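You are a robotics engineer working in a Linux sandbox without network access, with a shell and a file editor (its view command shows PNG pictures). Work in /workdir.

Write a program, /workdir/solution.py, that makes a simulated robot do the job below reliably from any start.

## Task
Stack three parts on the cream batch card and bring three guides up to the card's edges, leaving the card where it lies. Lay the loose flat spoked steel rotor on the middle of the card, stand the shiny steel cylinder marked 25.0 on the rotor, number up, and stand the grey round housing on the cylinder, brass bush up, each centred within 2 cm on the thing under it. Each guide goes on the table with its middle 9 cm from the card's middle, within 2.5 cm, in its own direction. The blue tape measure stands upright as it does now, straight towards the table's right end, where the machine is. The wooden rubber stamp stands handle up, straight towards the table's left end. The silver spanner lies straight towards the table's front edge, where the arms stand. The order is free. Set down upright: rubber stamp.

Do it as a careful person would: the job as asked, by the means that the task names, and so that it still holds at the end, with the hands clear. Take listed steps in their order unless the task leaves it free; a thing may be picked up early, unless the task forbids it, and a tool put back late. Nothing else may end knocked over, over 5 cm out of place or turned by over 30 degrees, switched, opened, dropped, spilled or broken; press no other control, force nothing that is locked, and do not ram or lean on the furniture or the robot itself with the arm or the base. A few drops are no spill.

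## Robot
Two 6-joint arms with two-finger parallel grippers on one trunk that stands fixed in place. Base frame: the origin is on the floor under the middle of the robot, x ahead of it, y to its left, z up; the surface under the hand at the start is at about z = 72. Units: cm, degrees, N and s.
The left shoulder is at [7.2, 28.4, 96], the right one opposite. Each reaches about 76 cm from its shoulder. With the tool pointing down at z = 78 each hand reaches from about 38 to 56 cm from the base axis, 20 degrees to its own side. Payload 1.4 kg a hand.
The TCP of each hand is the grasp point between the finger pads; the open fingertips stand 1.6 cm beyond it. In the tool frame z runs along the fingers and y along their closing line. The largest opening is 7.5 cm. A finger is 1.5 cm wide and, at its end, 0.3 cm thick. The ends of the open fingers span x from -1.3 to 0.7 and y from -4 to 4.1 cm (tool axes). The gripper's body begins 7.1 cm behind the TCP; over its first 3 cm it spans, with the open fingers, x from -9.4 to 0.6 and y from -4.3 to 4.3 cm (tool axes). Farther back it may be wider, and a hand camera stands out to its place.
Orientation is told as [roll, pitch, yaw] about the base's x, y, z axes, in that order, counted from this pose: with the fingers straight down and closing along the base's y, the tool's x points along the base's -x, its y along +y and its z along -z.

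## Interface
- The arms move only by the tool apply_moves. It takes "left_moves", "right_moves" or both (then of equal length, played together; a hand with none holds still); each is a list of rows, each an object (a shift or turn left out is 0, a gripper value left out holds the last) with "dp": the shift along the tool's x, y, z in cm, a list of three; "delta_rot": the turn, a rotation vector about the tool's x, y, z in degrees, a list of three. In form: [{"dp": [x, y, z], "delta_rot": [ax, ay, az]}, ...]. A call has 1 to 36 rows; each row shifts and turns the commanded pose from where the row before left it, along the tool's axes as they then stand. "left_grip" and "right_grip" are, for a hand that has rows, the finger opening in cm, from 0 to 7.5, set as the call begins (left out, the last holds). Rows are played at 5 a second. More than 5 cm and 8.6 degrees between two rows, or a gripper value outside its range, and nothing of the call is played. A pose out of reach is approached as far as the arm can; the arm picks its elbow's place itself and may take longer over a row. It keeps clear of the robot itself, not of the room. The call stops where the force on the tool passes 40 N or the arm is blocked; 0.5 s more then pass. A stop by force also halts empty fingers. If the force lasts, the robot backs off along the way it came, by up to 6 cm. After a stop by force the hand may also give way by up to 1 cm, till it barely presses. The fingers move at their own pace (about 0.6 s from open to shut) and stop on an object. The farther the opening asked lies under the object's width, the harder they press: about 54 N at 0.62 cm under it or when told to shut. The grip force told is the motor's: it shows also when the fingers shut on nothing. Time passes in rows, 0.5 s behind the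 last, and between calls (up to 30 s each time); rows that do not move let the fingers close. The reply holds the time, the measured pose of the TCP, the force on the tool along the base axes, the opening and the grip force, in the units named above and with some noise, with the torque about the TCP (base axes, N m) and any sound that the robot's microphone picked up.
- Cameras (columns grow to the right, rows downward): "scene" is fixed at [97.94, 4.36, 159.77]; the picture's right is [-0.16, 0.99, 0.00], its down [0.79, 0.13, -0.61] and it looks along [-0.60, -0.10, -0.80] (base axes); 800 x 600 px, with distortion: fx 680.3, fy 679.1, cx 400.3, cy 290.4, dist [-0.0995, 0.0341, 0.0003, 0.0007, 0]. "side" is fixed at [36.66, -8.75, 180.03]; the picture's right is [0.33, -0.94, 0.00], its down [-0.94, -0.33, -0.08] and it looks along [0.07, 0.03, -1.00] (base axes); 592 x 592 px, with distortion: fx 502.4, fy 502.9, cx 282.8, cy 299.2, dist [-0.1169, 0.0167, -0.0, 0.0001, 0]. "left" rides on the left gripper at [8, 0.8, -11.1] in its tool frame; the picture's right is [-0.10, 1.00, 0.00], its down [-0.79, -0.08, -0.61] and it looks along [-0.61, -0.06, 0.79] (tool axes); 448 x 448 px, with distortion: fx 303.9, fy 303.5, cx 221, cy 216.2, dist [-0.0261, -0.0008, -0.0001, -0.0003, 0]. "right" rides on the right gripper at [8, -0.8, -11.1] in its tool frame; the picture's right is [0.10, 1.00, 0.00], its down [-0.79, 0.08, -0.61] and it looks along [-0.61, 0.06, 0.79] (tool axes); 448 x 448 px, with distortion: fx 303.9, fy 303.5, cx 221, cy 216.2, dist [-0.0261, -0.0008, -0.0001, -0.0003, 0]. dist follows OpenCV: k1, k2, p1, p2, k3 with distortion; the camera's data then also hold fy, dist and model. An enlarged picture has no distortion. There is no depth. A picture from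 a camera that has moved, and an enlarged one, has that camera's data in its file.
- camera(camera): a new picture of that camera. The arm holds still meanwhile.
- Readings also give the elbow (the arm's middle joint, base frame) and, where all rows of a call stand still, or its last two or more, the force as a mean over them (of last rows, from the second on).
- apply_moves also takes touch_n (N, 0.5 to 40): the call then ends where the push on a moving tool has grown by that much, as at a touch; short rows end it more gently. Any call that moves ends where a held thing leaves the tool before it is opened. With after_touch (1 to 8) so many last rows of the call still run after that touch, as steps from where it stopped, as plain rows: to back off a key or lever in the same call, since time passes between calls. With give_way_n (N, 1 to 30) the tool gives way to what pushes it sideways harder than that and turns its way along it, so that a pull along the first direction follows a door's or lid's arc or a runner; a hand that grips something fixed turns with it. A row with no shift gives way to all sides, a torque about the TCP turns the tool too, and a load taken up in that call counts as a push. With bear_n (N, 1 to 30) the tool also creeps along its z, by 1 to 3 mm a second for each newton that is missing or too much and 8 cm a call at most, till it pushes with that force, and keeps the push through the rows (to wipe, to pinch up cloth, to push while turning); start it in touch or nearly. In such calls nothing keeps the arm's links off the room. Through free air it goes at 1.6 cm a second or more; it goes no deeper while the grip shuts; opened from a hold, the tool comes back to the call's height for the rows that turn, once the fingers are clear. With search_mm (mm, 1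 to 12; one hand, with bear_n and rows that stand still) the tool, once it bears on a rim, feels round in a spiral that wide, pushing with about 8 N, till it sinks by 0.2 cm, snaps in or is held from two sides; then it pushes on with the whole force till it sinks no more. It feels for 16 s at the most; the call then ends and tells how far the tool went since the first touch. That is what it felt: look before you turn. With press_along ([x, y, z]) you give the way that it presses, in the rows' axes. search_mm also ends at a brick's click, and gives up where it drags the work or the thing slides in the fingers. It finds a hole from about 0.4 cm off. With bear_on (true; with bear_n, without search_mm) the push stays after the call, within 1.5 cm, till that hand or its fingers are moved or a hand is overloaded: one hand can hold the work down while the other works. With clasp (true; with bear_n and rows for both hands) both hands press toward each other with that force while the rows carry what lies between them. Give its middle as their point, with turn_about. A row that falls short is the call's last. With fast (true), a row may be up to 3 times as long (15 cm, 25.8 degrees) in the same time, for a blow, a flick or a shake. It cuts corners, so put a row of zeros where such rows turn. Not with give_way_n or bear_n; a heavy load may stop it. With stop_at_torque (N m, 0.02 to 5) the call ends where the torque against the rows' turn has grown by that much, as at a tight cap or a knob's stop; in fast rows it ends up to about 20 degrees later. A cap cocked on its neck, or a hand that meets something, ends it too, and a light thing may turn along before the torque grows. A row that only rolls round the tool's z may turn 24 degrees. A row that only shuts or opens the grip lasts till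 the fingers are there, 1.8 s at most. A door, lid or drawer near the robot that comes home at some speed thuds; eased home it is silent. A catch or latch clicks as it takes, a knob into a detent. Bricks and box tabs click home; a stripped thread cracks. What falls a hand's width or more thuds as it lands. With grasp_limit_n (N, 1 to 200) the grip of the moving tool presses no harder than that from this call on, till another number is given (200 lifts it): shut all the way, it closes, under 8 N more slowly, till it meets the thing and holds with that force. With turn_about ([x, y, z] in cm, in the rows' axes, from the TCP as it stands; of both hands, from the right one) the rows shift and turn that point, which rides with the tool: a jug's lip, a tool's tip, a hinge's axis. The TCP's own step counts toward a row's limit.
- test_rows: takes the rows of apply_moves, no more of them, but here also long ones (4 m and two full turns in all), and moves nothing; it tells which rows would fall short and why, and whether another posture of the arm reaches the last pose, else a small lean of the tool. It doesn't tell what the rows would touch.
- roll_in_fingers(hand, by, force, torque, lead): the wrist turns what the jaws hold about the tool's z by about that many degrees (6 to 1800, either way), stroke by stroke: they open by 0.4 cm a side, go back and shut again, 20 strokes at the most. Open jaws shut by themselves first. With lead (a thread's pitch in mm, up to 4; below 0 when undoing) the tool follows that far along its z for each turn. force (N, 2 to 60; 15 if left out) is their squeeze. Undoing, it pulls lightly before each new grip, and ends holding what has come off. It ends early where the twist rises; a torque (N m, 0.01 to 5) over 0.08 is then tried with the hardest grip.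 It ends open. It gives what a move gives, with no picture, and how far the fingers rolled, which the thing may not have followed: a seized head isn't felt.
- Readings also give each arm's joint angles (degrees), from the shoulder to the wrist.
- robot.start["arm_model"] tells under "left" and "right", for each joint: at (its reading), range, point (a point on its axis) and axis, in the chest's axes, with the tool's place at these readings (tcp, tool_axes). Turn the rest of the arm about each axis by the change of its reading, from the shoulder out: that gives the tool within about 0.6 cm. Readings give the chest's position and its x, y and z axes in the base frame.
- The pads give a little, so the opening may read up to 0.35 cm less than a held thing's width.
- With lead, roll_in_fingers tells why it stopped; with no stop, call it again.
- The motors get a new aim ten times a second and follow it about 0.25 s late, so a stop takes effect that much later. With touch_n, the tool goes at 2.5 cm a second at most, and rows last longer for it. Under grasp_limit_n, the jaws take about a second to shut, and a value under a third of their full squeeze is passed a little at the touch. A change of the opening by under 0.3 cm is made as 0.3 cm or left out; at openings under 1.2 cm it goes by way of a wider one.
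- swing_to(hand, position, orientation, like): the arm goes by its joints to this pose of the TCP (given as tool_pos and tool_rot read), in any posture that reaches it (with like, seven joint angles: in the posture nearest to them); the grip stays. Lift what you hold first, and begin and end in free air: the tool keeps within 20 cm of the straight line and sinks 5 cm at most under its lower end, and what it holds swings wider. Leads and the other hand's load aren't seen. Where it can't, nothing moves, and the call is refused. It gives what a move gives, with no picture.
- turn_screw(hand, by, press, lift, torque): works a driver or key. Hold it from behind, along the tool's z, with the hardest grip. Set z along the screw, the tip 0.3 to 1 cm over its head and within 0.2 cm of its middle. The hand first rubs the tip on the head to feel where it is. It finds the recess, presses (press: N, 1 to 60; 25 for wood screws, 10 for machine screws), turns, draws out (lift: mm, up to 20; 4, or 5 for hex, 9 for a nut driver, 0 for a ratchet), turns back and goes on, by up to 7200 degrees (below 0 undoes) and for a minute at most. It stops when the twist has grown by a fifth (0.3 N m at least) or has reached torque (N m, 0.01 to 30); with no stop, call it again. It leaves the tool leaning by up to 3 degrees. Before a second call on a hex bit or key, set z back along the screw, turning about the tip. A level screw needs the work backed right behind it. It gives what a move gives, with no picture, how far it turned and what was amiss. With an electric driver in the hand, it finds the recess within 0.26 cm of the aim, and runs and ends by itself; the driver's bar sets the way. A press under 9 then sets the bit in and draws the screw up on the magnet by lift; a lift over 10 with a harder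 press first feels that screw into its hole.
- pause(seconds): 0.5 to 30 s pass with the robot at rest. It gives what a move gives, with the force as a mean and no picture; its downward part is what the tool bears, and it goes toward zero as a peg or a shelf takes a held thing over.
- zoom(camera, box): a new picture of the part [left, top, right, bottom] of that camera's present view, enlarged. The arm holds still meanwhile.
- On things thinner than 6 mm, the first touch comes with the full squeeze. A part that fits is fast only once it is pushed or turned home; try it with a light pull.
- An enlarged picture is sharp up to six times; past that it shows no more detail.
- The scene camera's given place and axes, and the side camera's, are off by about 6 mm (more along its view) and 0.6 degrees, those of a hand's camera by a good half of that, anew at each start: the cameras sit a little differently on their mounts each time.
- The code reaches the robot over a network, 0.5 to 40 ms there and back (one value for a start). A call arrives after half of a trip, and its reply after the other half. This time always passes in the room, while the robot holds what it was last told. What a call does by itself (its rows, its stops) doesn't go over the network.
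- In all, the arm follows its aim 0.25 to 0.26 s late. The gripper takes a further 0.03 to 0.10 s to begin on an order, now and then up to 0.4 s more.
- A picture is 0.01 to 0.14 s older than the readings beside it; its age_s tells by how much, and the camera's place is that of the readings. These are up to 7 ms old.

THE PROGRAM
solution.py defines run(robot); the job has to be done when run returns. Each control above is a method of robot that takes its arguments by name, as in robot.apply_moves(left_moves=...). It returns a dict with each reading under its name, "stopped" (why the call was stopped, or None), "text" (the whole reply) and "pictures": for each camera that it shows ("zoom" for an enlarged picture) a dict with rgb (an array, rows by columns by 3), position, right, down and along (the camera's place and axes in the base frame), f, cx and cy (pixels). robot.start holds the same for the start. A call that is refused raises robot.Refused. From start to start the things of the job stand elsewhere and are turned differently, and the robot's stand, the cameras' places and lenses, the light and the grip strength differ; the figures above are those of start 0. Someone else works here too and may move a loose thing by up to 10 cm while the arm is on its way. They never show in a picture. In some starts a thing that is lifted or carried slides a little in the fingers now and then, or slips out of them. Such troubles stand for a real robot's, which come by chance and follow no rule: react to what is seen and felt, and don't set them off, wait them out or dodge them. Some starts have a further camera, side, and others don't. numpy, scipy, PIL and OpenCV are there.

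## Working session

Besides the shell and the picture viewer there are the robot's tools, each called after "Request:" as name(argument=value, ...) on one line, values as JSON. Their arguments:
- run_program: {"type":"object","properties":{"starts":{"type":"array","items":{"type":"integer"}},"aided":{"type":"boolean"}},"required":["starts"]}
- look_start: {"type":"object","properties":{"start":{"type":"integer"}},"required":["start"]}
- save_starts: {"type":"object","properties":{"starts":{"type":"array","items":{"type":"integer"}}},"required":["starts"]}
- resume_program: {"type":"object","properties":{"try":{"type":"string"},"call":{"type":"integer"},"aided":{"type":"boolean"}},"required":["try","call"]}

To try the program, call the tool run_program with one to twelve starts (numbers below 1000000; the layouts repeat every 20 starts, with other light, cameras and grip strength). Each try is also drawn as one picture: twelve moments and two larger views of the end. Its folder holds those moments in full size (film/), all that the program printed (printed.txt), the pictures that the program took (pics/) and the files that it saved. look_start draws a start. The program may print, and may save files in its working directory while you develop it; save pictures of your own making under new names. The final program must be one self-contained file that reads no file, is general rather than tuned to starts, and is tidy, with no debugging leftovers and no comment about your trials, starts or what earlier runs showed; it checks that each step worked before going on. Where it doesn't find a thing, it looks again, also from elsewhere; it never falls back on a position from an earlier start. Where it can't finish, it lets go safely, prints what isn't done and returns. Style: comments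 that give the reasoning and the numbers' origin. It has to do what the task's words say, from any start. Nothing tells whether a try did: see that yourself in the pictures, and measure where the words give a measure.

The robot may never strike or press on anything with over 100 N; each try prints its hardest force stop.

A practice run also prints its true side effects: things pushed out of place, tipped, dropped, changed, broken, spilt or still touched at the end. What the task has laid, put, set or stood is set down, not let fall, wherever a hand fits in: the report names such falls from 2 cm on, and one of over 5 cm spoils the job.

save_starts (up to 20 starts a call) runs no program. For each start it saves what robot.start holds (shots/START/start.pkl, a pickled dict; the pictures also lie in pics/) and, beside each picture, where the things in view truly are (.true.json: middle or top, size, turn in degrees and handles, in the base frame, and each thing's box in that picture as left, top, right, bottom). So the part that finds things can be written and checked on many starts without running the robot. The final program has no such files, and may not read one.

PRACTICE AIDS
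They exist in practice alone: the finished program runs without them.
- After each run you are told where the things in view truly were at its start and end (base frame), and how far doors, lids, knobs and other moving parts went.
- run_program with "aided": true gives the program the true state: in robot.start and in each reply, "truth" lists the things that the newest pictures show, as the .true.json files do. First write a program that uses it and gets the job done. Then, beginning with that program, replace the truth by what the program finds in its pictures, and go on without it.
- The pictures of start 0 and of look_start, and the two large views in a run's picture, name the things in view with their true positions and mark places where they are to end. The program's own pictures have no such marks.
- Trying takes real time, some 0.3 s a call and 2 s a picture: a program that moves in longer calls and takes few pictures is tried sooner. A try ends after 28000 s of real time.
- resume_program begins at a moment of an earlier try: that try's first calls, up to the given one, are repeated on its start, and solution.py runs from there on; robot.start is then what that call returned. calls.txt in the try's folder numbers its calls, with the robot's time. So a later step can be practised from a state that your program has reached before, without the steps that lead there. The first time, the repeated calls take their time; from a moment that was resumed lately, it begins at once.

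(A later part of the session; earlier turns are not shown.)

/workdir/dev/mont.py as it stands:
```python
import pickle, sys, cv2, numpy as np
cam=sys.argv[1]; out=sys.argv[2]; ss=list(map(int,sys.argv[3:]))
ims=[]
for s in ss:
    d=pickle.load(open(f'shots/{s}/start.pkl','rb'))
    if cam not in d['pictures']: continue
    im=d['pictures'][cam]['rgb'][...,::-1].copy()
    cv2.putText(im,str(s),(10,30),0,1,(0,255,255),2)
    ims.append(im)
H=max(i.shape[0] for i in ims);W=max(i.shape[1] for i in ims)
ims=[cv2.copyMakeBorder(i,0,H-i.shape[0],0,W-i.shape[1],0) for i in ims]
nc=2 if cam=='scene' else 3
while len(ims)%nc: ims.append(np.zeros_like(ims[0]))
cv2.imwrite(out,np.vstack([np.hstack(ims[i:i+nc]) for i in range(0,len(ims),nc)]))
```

View /workdir/dev/m0.png

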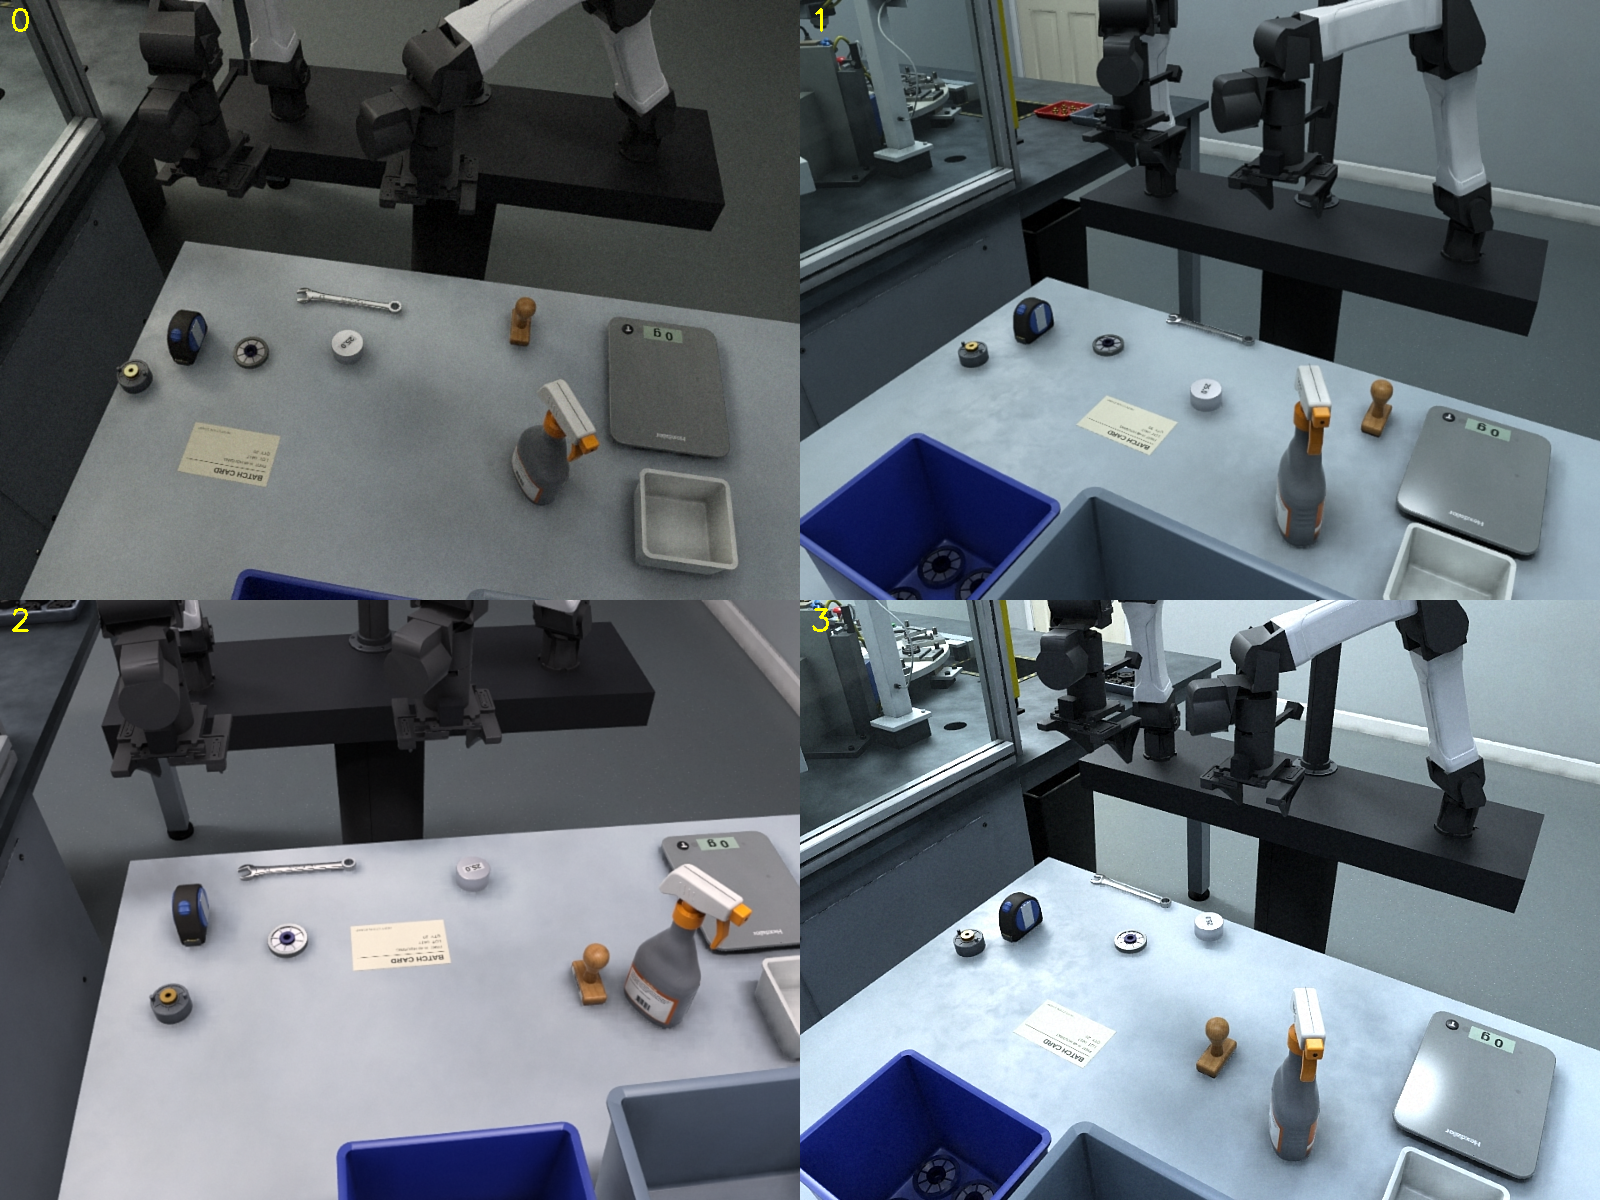

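View /workdir/dev/m1.png

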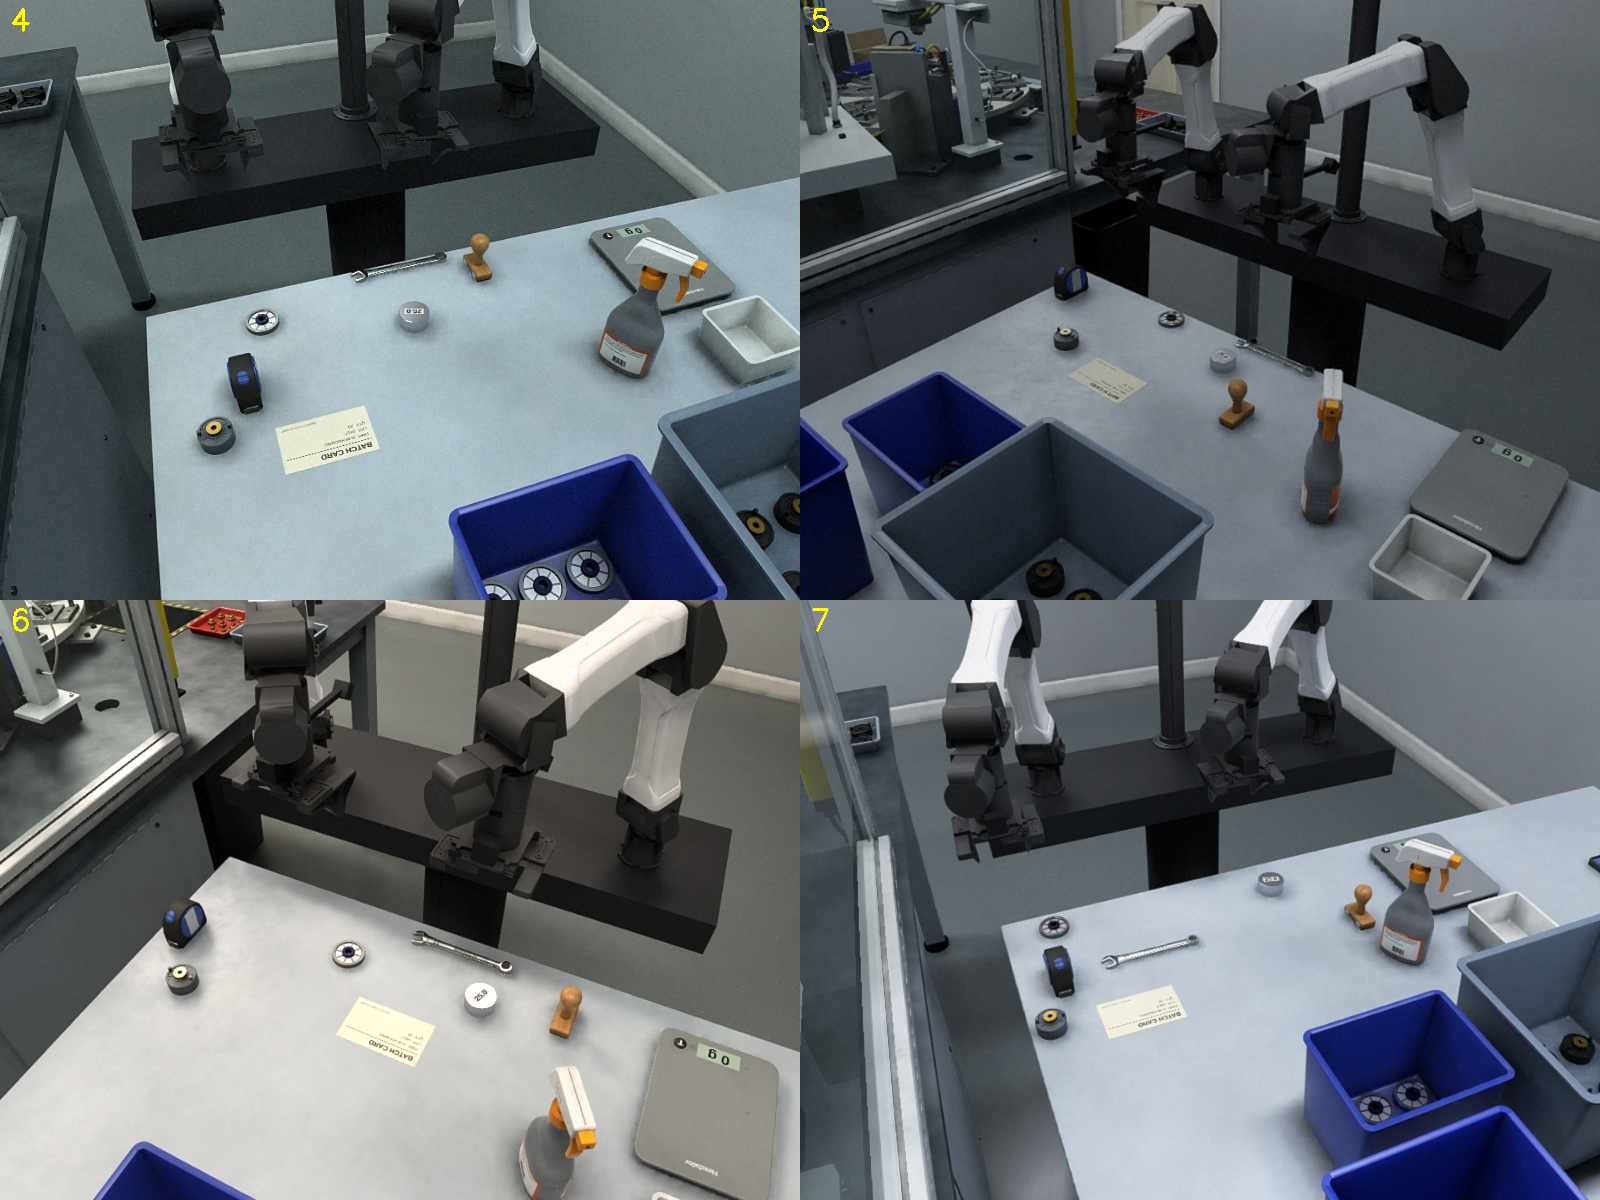

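View /workdir/dev/m3.png

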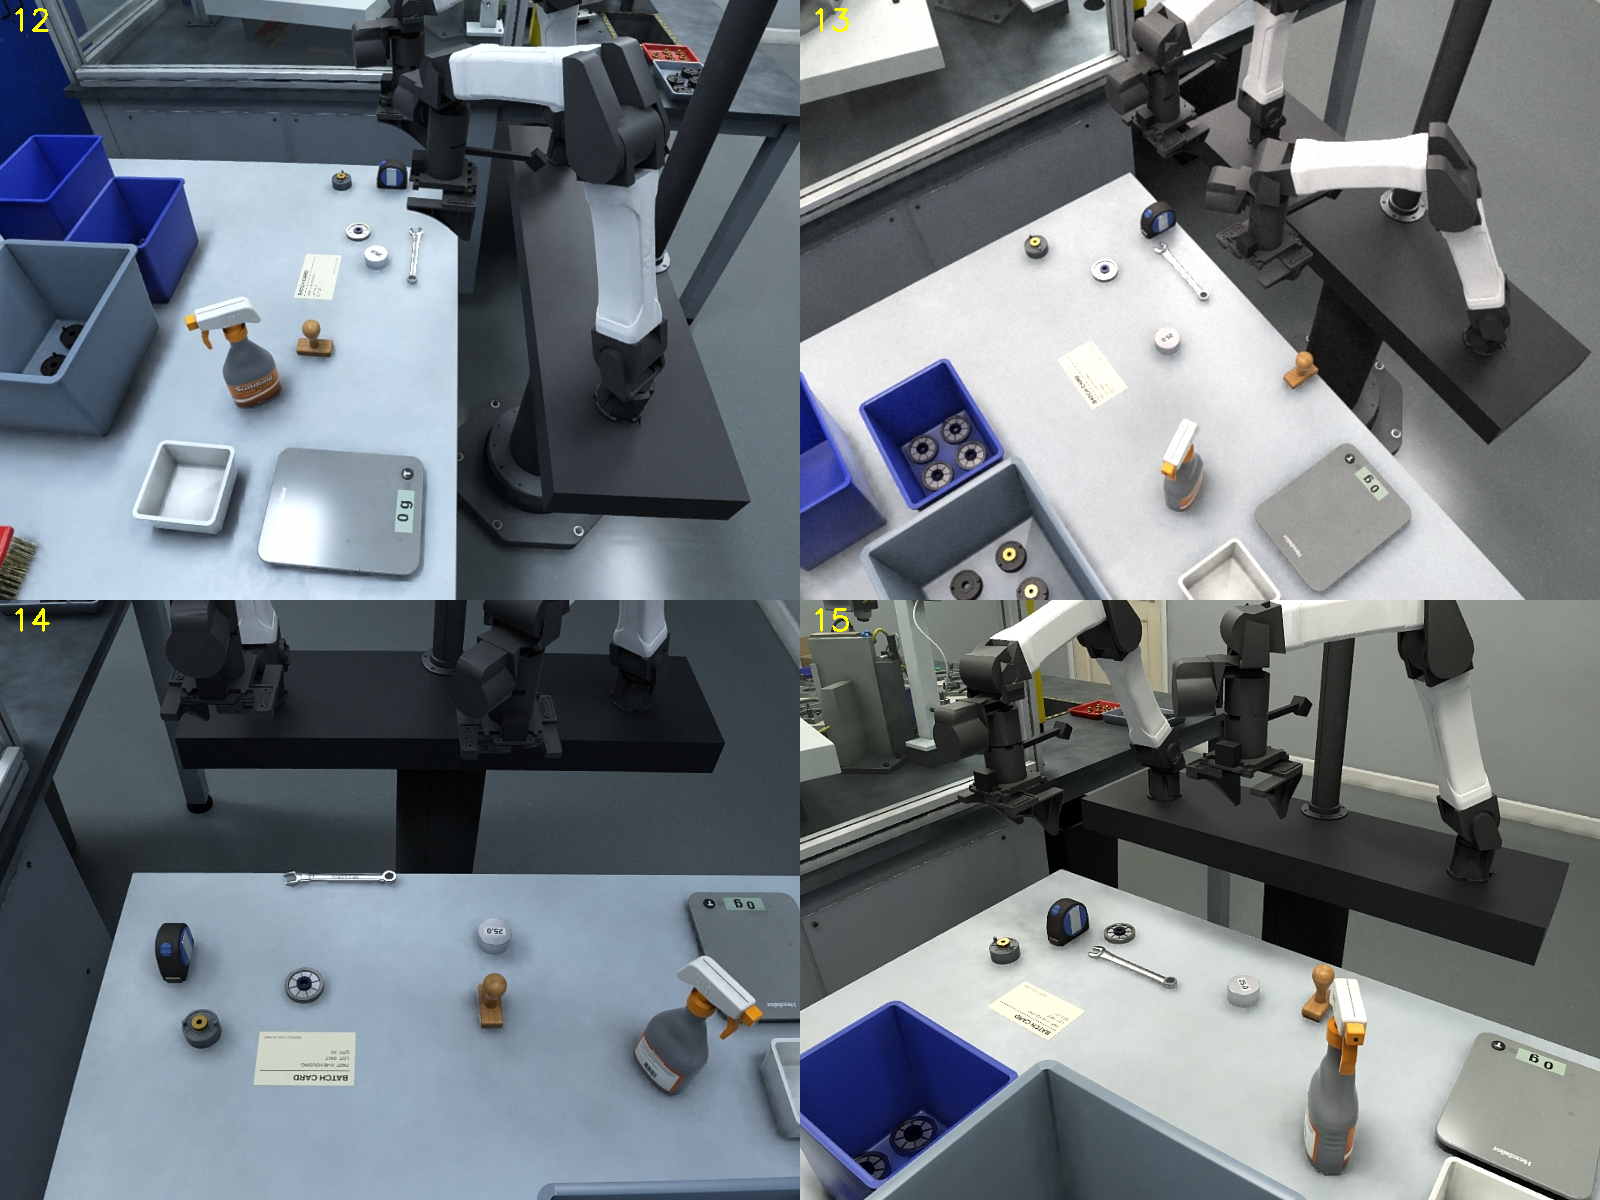

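```bash
cd /workdir; python3 dev/mont.py side dev/s0.png 1 2 3 5 6 11; python3 dev/mont.py scene dev/m2.png 10 11 16 18
```

```text
(no output)
```

View /workdir/dev/m2.png

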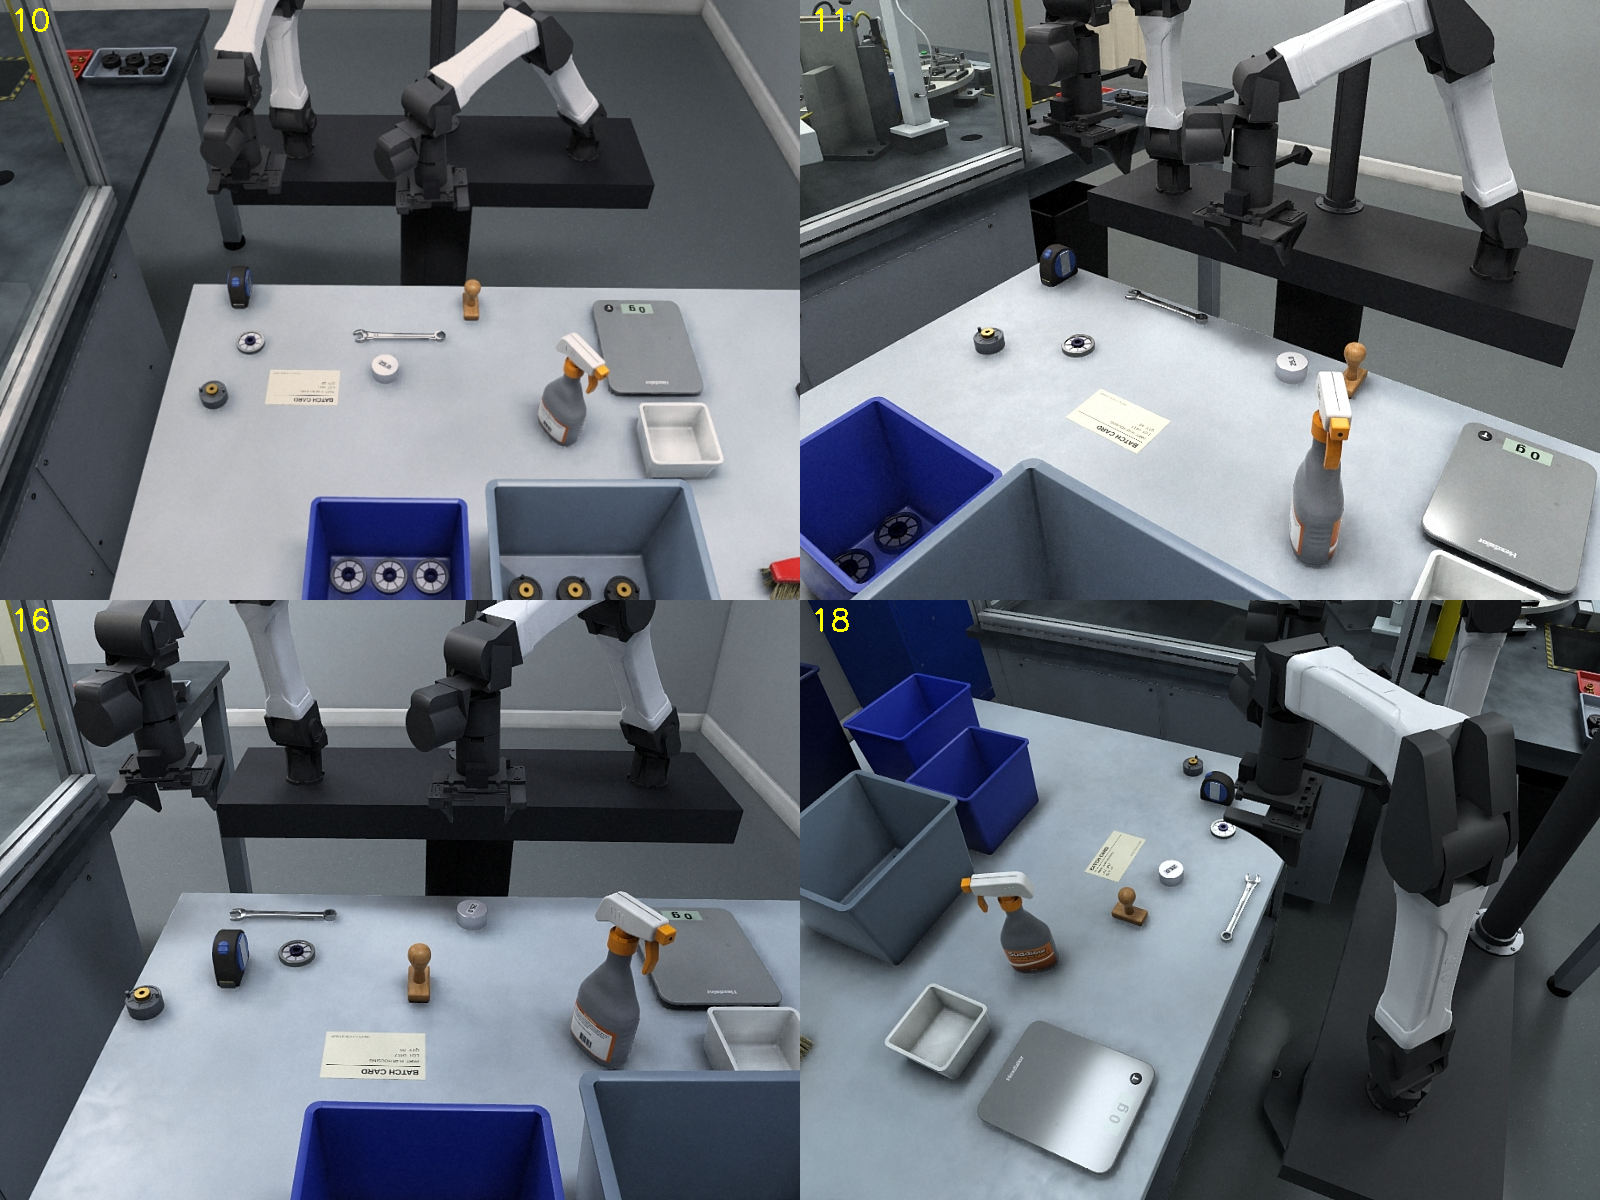

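View /workdir/dev/s0.png

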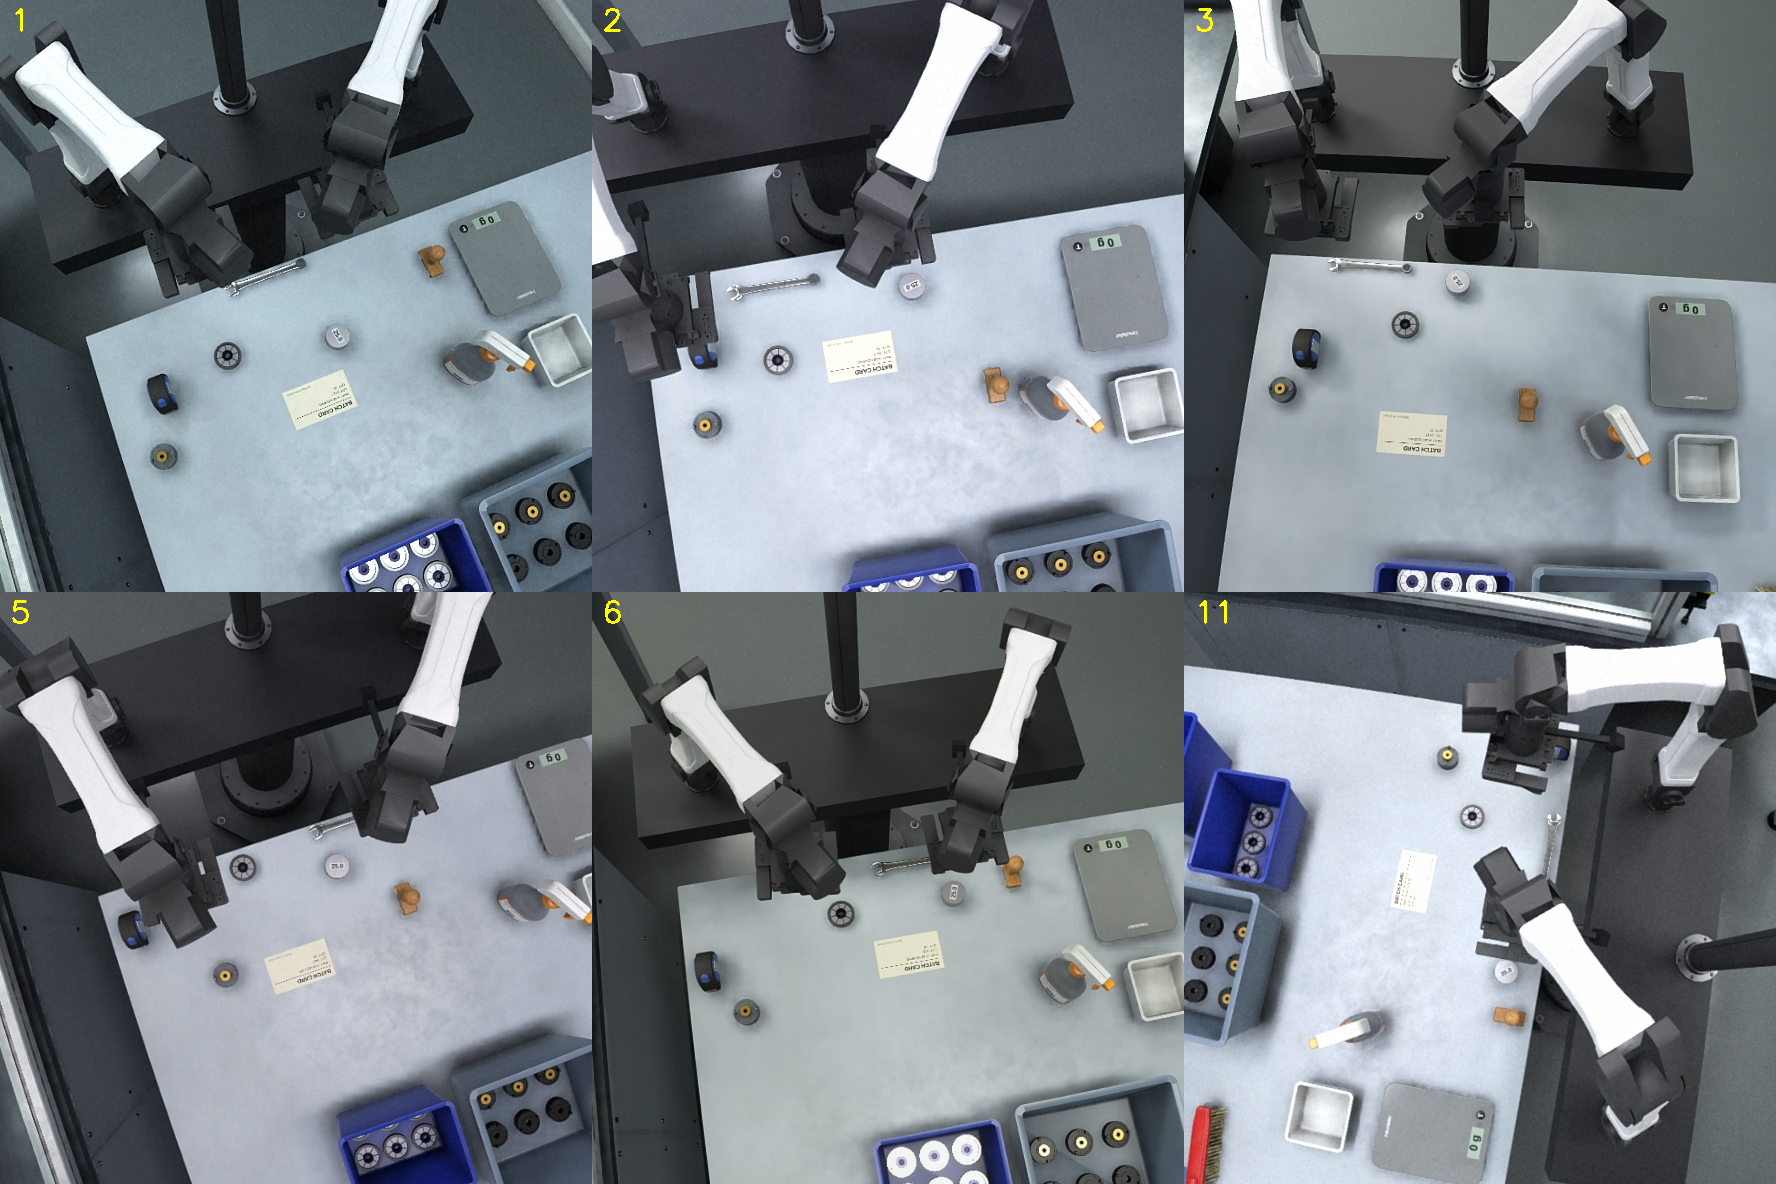

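```bash
cd /workdir; cat > solution.py <<'E'
import time, numpy as np
def run(robot):
    T={t['name']:t for t in robot.start['truth']} if isinstance(robot.start.get('truth'),list) else robot.start.get('truth')
    print(type(robot.start.get('truth')), str(robot.start.get('truth'))[:600])
    print([a for a in dir(robot) if not a.startswith('_')])
    def show(tag,r,t0):
        print('---',tag,'real',round(time.time()-t0,2),list(r['pictures']) if r.get('pictures') else None, [k for k in r if k not in robot.start]); print(r['text'])
    for b in ([100,290,280,410],[280,270,420,380],[470,280,630,520],[340,20,520,220],[120,0,320,210]):
        t0=time.time(); r=robot.zoom(camera='scene',box=b); show('zoom',r,t0)
    print({k:(v if k!='rgb' else v.shape) for k,v in r['pictures']['zoom'].items()})
    t0=time.time(); r=robot.zoom(camera='right',box=[112,112,336,336]); show('zoom',r,t0)
    print({k:(v if k!='rgb' else v.shape) for k,v in r['pictures']['zoom'].items()})
    t0=time.time(); r=robot.apply_moves(right_moves=[{'dp':[-2,0,0]}]*4); show('move',r,t0)
    t0=time.time(); r=robot.apply_moves(right_moves=[{'dp':[0,0,0]}]*2); show('move0',r,t0)
    t0=time.time(); r=robot.apply_moves(right_moves=[{'dp':[0,0,0]}]*2); show('move0',r,t0)
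    t0=time.time(); r=robot.apply_moves(right_moves=[{'dp':[0,0,2]}]*3); show('move',r,t0)
    t0=time.time(); r=robot.apply_moves(right_moves=[{'dp':[0,0,-2]}]*3); show('move',r,t0)
    t0=time.time(); r=robot.apply_moves(right_moves=[{'dp':[0,0,-0.3]}]); show('move',r,t0)
    t0=time.time(); r=robot.apply_moves(right_moves=[{'dp':[0,0,-0.3]}]); show('move',r,t0)
    t0=time.time(); r=robot.pause(seconds=1); show('pause',r,t0)
    t0=time.time(); r=robot.camera(camera='right'); show('cam',r,t0)
    t0=time.time(); r=robot.test_rows(right_moves=[{'dp':[-10,0,0]},{'dp':[-10,0,10]},{'dp':[-10,0,0]}]); print(r)
E
```

```text
(no output)
```

Request:
run_program(starts=[0], aided=true)

```text
start 0: the program ran to its end; ended at 8 s after 16 calls; force stops 0; side effects: none; picture: runs/002_start0/film.png
truly, at the start (base frame, cm): rotor middle [47.5, -26.4, 72.6], turned 21.0 degrees; batch card middle [63.8, -24.7, 72.0], turned -90.0 degrees; setting master middle [44.5, -11.9, 73.2], turned -33.0 degrees; tall housing middle [55.0, -42.2, 73.5], turned -90.0 degrees; tape measure middle [47.6, -36.1, 75.3], turned 0.0 degrees; stores table top [47.0, 0.0, 72.0], turned -90.0 degrees; rubber stamp middle [36.1, 13.8, 75.9], turned 0.0 degrees; spanner middle [35.4, -13.8, 72.4], turned -90.0 degrees; brass bush middle [55.0, -42.2, 74.3], turned -90.0 degrees; parts scale tare button middle [34.4, 30.3, 73.9], slid to -0.0 (shut 0.0, open 0.2); machine cleaner bottle middle [61.0, 17.7, 83.2], turned -150.0 degrees; machine cleaner bottle trigger middle [63.7, 19.3, 90.0], turned to -0.0 degrees (shut 0.0, open 20.0); parts scale middle [43.0, 35.8, 72.9], turned -90.0 degrees
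truly, at the end (base frame, cm): rotor middle [47.5, -26.4, 72.6], turned 21.0 degrees; batch card middle [63.8, -24.7, 72.0], turned -90.0 degrees; setting master middle [44.5, -11.9, 73.2], turned -33.0 degrees; tall housing middle [55.0, -42.2, 73.5], turned -90.0 degrees; tape measure middle [47.6, -36.1, 75.3], turned 0.0 degrees; stores table top [47.0, 0.0, 72.0], turned -90.0 degrees; rubber stamp middle [36.1, 13.8, 75.9], turned 0.0 degrees; spanner middle [35.4, -13.8, 72.4], turned -90.0 degrees; brass bush middle [55.0, -42.2, 74.3], turned -90.0 degrees; parts scale tare button middle [34.4, 30.3, 73.9], slid to -0.0 (shut 0.0, open 0.2); machine cleaner bottle middle [61.0, 17.7, 83.2], turned -150.0 degrees; machine cleaner bottle trigger middle [63.7, 19.3, 90.0], turned to -0.0 degrees (shut 0.0, open 20.0); parts scale middle [43.0, 35.8, 72.9], turned -90.0 degrees
truly, parts that move: parts scale tare button slides from 0 (shut) to 2 (open) mm: -0 at the start, -0 to -0 on the way, -0 at the end; machine cleaner bottle trigger turns from 0 (shut) to 20 (open) degrees: -0 at the start, -0 to -0 on the way, -0 at the end
9.6, -0.5]
right_elbow: [18.51, -30.09, 120.21]
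chest position: [0.0, -0.02, 96.01]
chest axes: [[1.0, 0.0, 0.0], [0.0, 1.0, 0.0], [0.0, 0.0, 1.0]]
--- cam real 0.43 ['right'] ['taken']
taken
{'stopped': None, 'text': 'right hand would fall short: row 2, 3 (row 2: joint 4 at its end (1 is at the shoulder); short by 14.3 cm and 0.0 degrees; no clear posture reaches the last pose from here)', 'right hand would fall short': 'row 2, 3 (row 2: joint 4 at its end (1 is at the shoulder); short by 14.3 cm and 0.0 degrees; no clear posture reaches the last pose from here)', 'truth': [{'name': 'rotor', 'centre': [47.5, -26.4, 72.6], 'size': [5.4, 5.4, 1.2], 'yaw': 21.0, 'tilt': 0, 'foot_top_z': [72.0, 73.2]}, {'name': 'batch card', 'centre': [63.8, -24.7, 72.0], 'size': [12.7, 7.6, 0.0], 'yaw': -90.0, 'tilt': 0, 'foot_top_z': [72.0, 72.0]}, {'name': 'setting master', 'centre': [44.5, -11.9, 73.2], 'size': [4.8, 4.8, 2.5], 'yaw': -33.0, 'tilt': 0, 'foot_top_z': [72.0, 74.5]}, {'name': 'tall housing', 'centre': [55.0, -42.2, 73.5], 'size': [4.8, 4.8, 3.0], 'yaw': -90.0, 'tilt': 0, 'foot_top_z': [72.0, 75.0]}, {'name': 'tape measure', 'centre': [47.6, -36.1, 75.3], 'size': [7.2, 3.2, 6.7], 'yaw': 0.0, 'tilt': 1, 'foot_top_z': [72.0, 78.7]}, {'name': 'stores table', 'top': [47.0, 0.0, 72.0], 'size': [80.0, 36.0], 'yaw': -90.0}, {'name': 'rubber stamp', 'centre': [36.1, 13.8, 75.9], 'size': [6.2, 3.2, 7.8], 'yaw': 0.0, 'tilt': 0, 'foot_top_z': [72.0, 79.8], 'handles': [[36.1, 13.8, 78.1]]}, {'name': 'spanner', 'centre': [35.4, -13.8, 72.4], 'size': [17.4, 3.0, 0.9], 'yaw': -90.0, 'tilt': 1, 'foot_top_z': [71.8, 72.9], 'handles': [[35.3, -13.9, 72.4]]}, {'name': 'brass bush', 'centre': [55.0, -42.2, 74.3], 'size': [2.1, 2.1, 1.3], 'yaw': -90.0, 'tilt': 0, 'foot_top_z': [73.6, 74.9]}, {'name': 'parts scale tare button', 'centre': [34.4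, 30.3, 73.9], 'handles': [[34.4, 30.3, 74.1]], 'moves': 'slides', 'axis': [0.0, 0.0, -1.0], 'now': -0.0, 'shut_open': [0.0, 0.2]}, {'name': 'machine cleaner bottle', 'centre': [61.0, 17.7, 83.2], 'size': [9.9, 5.2, 22.5], 'yaw': -150.0, 'tilt': 0, 'foot_top_z': [72.0, 94.5]}, {'name': 'machine cleaner bottle trigger', 'centre': [63.7, 19.3, 90.0], 'handles': [[64.3, 19.6, 89.5]], 'moves': 'turns', 'axis': [-0.5, 0.87, 0.0], 'pivot': [63.3, 19.0, 92.3], 'now': -0.0, 'shut_open': [0.0, 20.0]}, {'name': 'parts scale', 'centre': [43.0, 35.8, 72.9], 'size': [17.0, 22.0, 1.8], 'yaw': -90.0, 'tilt': 0, 'foot_top_z': [72.0, 73.8]}], 'pictures': {}}
```

```bash
cd /workdir; ls -R runs/002_start0 | head -70; grep -v "^left_\|^chest" runs/002_start0/printed.txt | cut -c1-400 | head -150; cat runs/002_start0/calls.txt | cut -c1-200
```

```text
runs/002_start0:
calls.txt
film
film.png
pics
printed.txt
solution.py

runs/002_start0/film:
00_0s.png
01_0s.png
02_0s.png
03_6s.png
04_6s.png
05_6s.png
06_6s.png
07_6s.png
08_6s.png
09_8s.png
10_8s.png
11_8s.png

runs/002_start0/pics:
000_left.json
000_left.png
000_right.json
000_right.png
000_scene.json
000_scene.png
000_side.json
000_side.png
001_zoom.json
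001_zoom.png
002_zoom.json
002_zoom.png
003_zoom.json
003_zoom.png
004_zoom.json
004_zoom.png
005_zoom.json
005_zoom.png
006_zoom.json
006_zoom.png
016_right.json
016_right.png
<class 'list'> [{'name': 'rotor', 'centre': [47.5, -26.4, 72.6], 'size': [5.4, 5.4, 1.2], 'yaw': 21.0, 'tilt': 0, 'foot_top_z': [72.0, 73.2]}, {'name': 'batch card', 'centre': [63.8, -24.7, 72.0], 'size': [12.7, 7.6, 0.0], 'yaw': -90.0, 'tilt': 0, 'foot_top_z': [72.0, 72.0]}, {'name': 'setting master', 'centre': [44.5, -11.9, 73.2], 'size': [4.8, 4.8, 2.5], 'yaw': -33.0, 'tilt': 0, 'foot_top_z': [
['Refused', 'start']
--- zoom real 0.93 ['zoom'] ['4.29 times; it has an f, cx and cy of its own']
4.29 times; it has an f, cx and cy of its own
--- zoom real 0.63 ['zoom'] ['5.44 times; it has an f, cx and cy of its own']
5.44 times; it has an f, cx and cy of its own
--- zoom real 0.72 ['zoom'] ['2.45 times; it has an f, cx and cy of its own']
2.45 times; it has an f, cx and cy of its own
--- zoom real 0.61 ['zoom'] ['2.93 times; it has an f, cx and cy of its own']
2.93 times; it has an f, cx and cy of its own
--- zoom real 0.67 ['zoom'] ['2.73 times; it has an f, cx and cy of its own']
2.73 times; it has an f, cx and cy of its own
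{'position': array([ 97.94,   4.36, 159.77]), 'right': array([-0.1633,  0.9866,  0.    ]), 'down': array([ 0.7854,  0.13  , -0.6053]), 'along': array([-0.5971, -0.0988, -0.796 ]), 'f': 1857.8, 'cx': 906.1, 'cy': 822.1, 'age_s': 0.039, 'rgb': (602, 800, 3)}
--- zoom real 0.38 ['zoom'] ['1.98 times; it has an f, cx and cy of its own']
1.98 times; it has an f, cx and cy of its own
{'position': array([ 23.09, -31.  , 104.54]), 'right': array([-0.0969,  0.9953,  0.0067]), 'down': array([0.7845, 0.0722, 0.6159]), 'along': array([ 0.6125,  0.0649, -0.7878]), 'f': 602.4, 'cx': 217.8, 'cy': 208.1, 'age_s': 0.035, 'rgb': (448, 448, 3)}
--- move real 0.74 None ["right joints allow a turn about the tool's z of"]
time: 1.5
right_tool_pos: [38.88, -30.3, 93.69]
right_tool_rot: [0.4, -0.5, 0.1]
right_force: [-6.2, -0.4, -2.1]
right_wrist_torque: [0.01, -0.07, 0.04]
right_opening: 7.5
right_finger_force: 0.0
right_joint angles: [-0.7, 22.2, 0.0, 87.7, 69.6, 89.6, -0.7]
right_elbow: [18.01, -30.11, 120.39]
right joints allow a turn about the tool's z of: [120.0, -120.0]
--- move0 real 0.49 None ['left_mean force', 'right_mean force', "right joints allow a turn about the tool's z of"]
time: 2.4
right_tool_pos: [38.9, -30.3, 93.69]
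right_tool_rot: [0.4, -0.6, 0.1]
right_force: [-4.9, -1.3, -2.2]
right_mean force: [-4.74, -0.59, -1.29]
right_wrist_torque: [-0.02, -0.04, 0.05]
right_opening: 7.5
right_finger_force: 0.0
right_joint angles: [-0.7, 22.2, 0.0, 87.7, 69.6, 89.6, -0.7]
right_elbow: [18.01, -30.11, 120.39]
right joints allow a turn about the tool's z of: [120.0, -120.0]
--- move0 real 0.48 None ['left_mean force', 'right_mean force', "right joints allow a turn about the tool's z of"]
time: 3.3
right_tool_pos: [38.91, -30.3, 93.69]
right_tool_rot: [0.4, -0.6, 0.1]
right_force: [-4.9, -0.3, -0.2]
right_mean force: [-4.62, -0.21, -1.55]
right_wrist_torque: [0.0, -0.06, 0.04]
right_opening: 7.5
right_finger_force: 0.1
right_joint angles: [-0.7, 22.2, 0.0, 87.7, 69.6, 89.6, -0.7]
right_elbow: [18.01, -30.11, 120.39]
right joints allow a turn about the tool's z of: [120.0, -120.0]
--- move real 0.6 None ["right joints allow a turn about the tool's z of"]
time: 4.4
right_tool_pos: [39.19, -30.19, 87.98]
right_tool_rot: [0.4, -0.9, 0.0]
right_force: [1.0, -1.4, 0.5]
right_wrist_torque: [-0.06, 0.06, 0.05]
right_opening: 7.5
right_finger_force: 0.1
right_joint angles: [-0.5, 25.2, 0.0, 96.6, 57.3, 89.5, -0.5]
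right_elbow: [19.3, -30.1, 119.92]
right joints allow a turn about the tool's z of: [120.0, -120.0]
--- move real 0.61 None ["right joints allow a turn about the tool's z of"]
time: 5.5
right_tool_pos: [38.85, -30.22, 92.96]
right_tool_rot: [0.5, 0.6, 0.0]
right_force: [3.7, -0.6, -0.3]
right_wrist_torque: [0.0, -0.01, 0.02]
right_opening: 7.5
right_finger_force: 0.0
right_joint angles: [-0.5, 23.4, 0.0, 87.8, 69.4, 89.6, -0.5]
right_elbow: [18.51, -30.09, 120.21]
right joints allow a turn about the tool's z of: [120.0, -120.0]
--- move real 0.75 None ["right joints allow a turn about the tool's z of"]
time: 6.2
right_tool_pos: [38.82, -30.2, 93.26]
right_tool_rot: [0.5, 0.7, 0.0]
right_force: [-4.3, -1.4, -3.0]
right_wrist_torque: [0.04, -0.1, 0.02]
right_opening: 7.5
right_finger_force: 0.1
right_joint angles: [-0.5, 23.4, 0.0, 87.2, 70.1, 89.6, -0.5]
right_elbow: [18.51, -30.09, 120.21]
right joints allow a turn about the tool's z of: [120.0, -120.0]
--- move real 0.48 None ["right joints allow a turn about the tool's z of"]
time: 7.0
right_tool_pos: [38.89, -30.24, 93.53]
right_tool_rot: [0.4, 0.7, 0.0]
right_force: [0.5, -0.4, -2.2]
right_wrist_torque: [0.0, -0.06, 0.0]
right_opening: 7.5
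right_finger_force: 0.1
right_joint angles: [-0.6, 23.4, 0.0, 86.5, 70.7, 89.6, -0.6]
right_elbow: [18.51, -30.09, 120.21]
right joints allow a turn about the tool's z of: [120.0, -120.0]
--- pause real 0.66 None ['left_mean force', 'right_mean force']
time: 8.5
right_tool_pos: [38.9, -30.24, 93.54]
right_tool_rot: [0.4, 0.6, 0.0]
right_force: [-1.8, -0.4, -1.4]
right_mean force: [-0.31, -0.19, -1.72]
right_wrist_torque: [0.0, -0.02, 0.02]
right_opening: 7.5
right_finger_force: 0.1
right_joint angles: [-0.6, 23.4, 0.0, 86.5, 70.7, 89.6, -0.5]
right_elbow: [18.51, -30.09, 120.21]
--- cam real 0.43 ['right'] ['taken']
taken
{'stopped': None, 'text': 'right hand would fall short: row 2, 3 (row 2: joint 4 at its end (1 is at the shoulder); short by 14.3 cm and 0.0 degrees; no clear posture reaches the last pose from here)', 'right hand would fall short': 'row 2, 3 (row 2: joint 4 at its end (1 is at the shoulder); short by 14.3 cm and 0.0 degrees; no clear posture reaches the last pose from here)', 'truth': [{'name': '
1 0.1 s zoom
2 0.1 s zoom
3 0.1 s zoom
4 0.1 s zoom
5 0.1 s zoom
6 0.2 s zoom
7 1.5 s apply_moves
8 2.4 s apply_moves
9 3.3 s apply_moves
10 4.4 s apply_moves
11 5.5 s apply_moves
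12 6.2 s apply_moves
13 7.0 s apply_moves
14 8.5 s pause
15 8.5 s camera
16 8.5 s test_rows
```

```bash
cd /workdir; cat > dev/cat.py <<'E'
import sys, cv2, numpy as np
out=sys.argv[1]; nc=int(sys.argv[2]); fs=sys.argv[3:]
ims=[cv2.imread(f) for f in fs]
for f,i in zip(fs,ims): cv2.putText(i,f.split('/')[-1][:-4],(4,14),0,0.45,(0,255,255),1)
H=max(i.shape[0] for i in ims);W=max(i.shape[1] for i in ims)
ims=[cv2.copyMakeBorder(i,0,H-i.shape[0],0,W-i.shape[1],0) for i in ims]
while len(ims)%nc: ims.append(np.zeros_like(ims[0]))
cv2.imwrite(out,np.vstack([np.hstack(ims[i:i+nc]) for i in range(0,len(ims),nc)]))
E
python3 dev/cat.py dev/a.png 2 runs/002_start0/pics/00[1-6]_zoom.png
```

```text
(no output)
```

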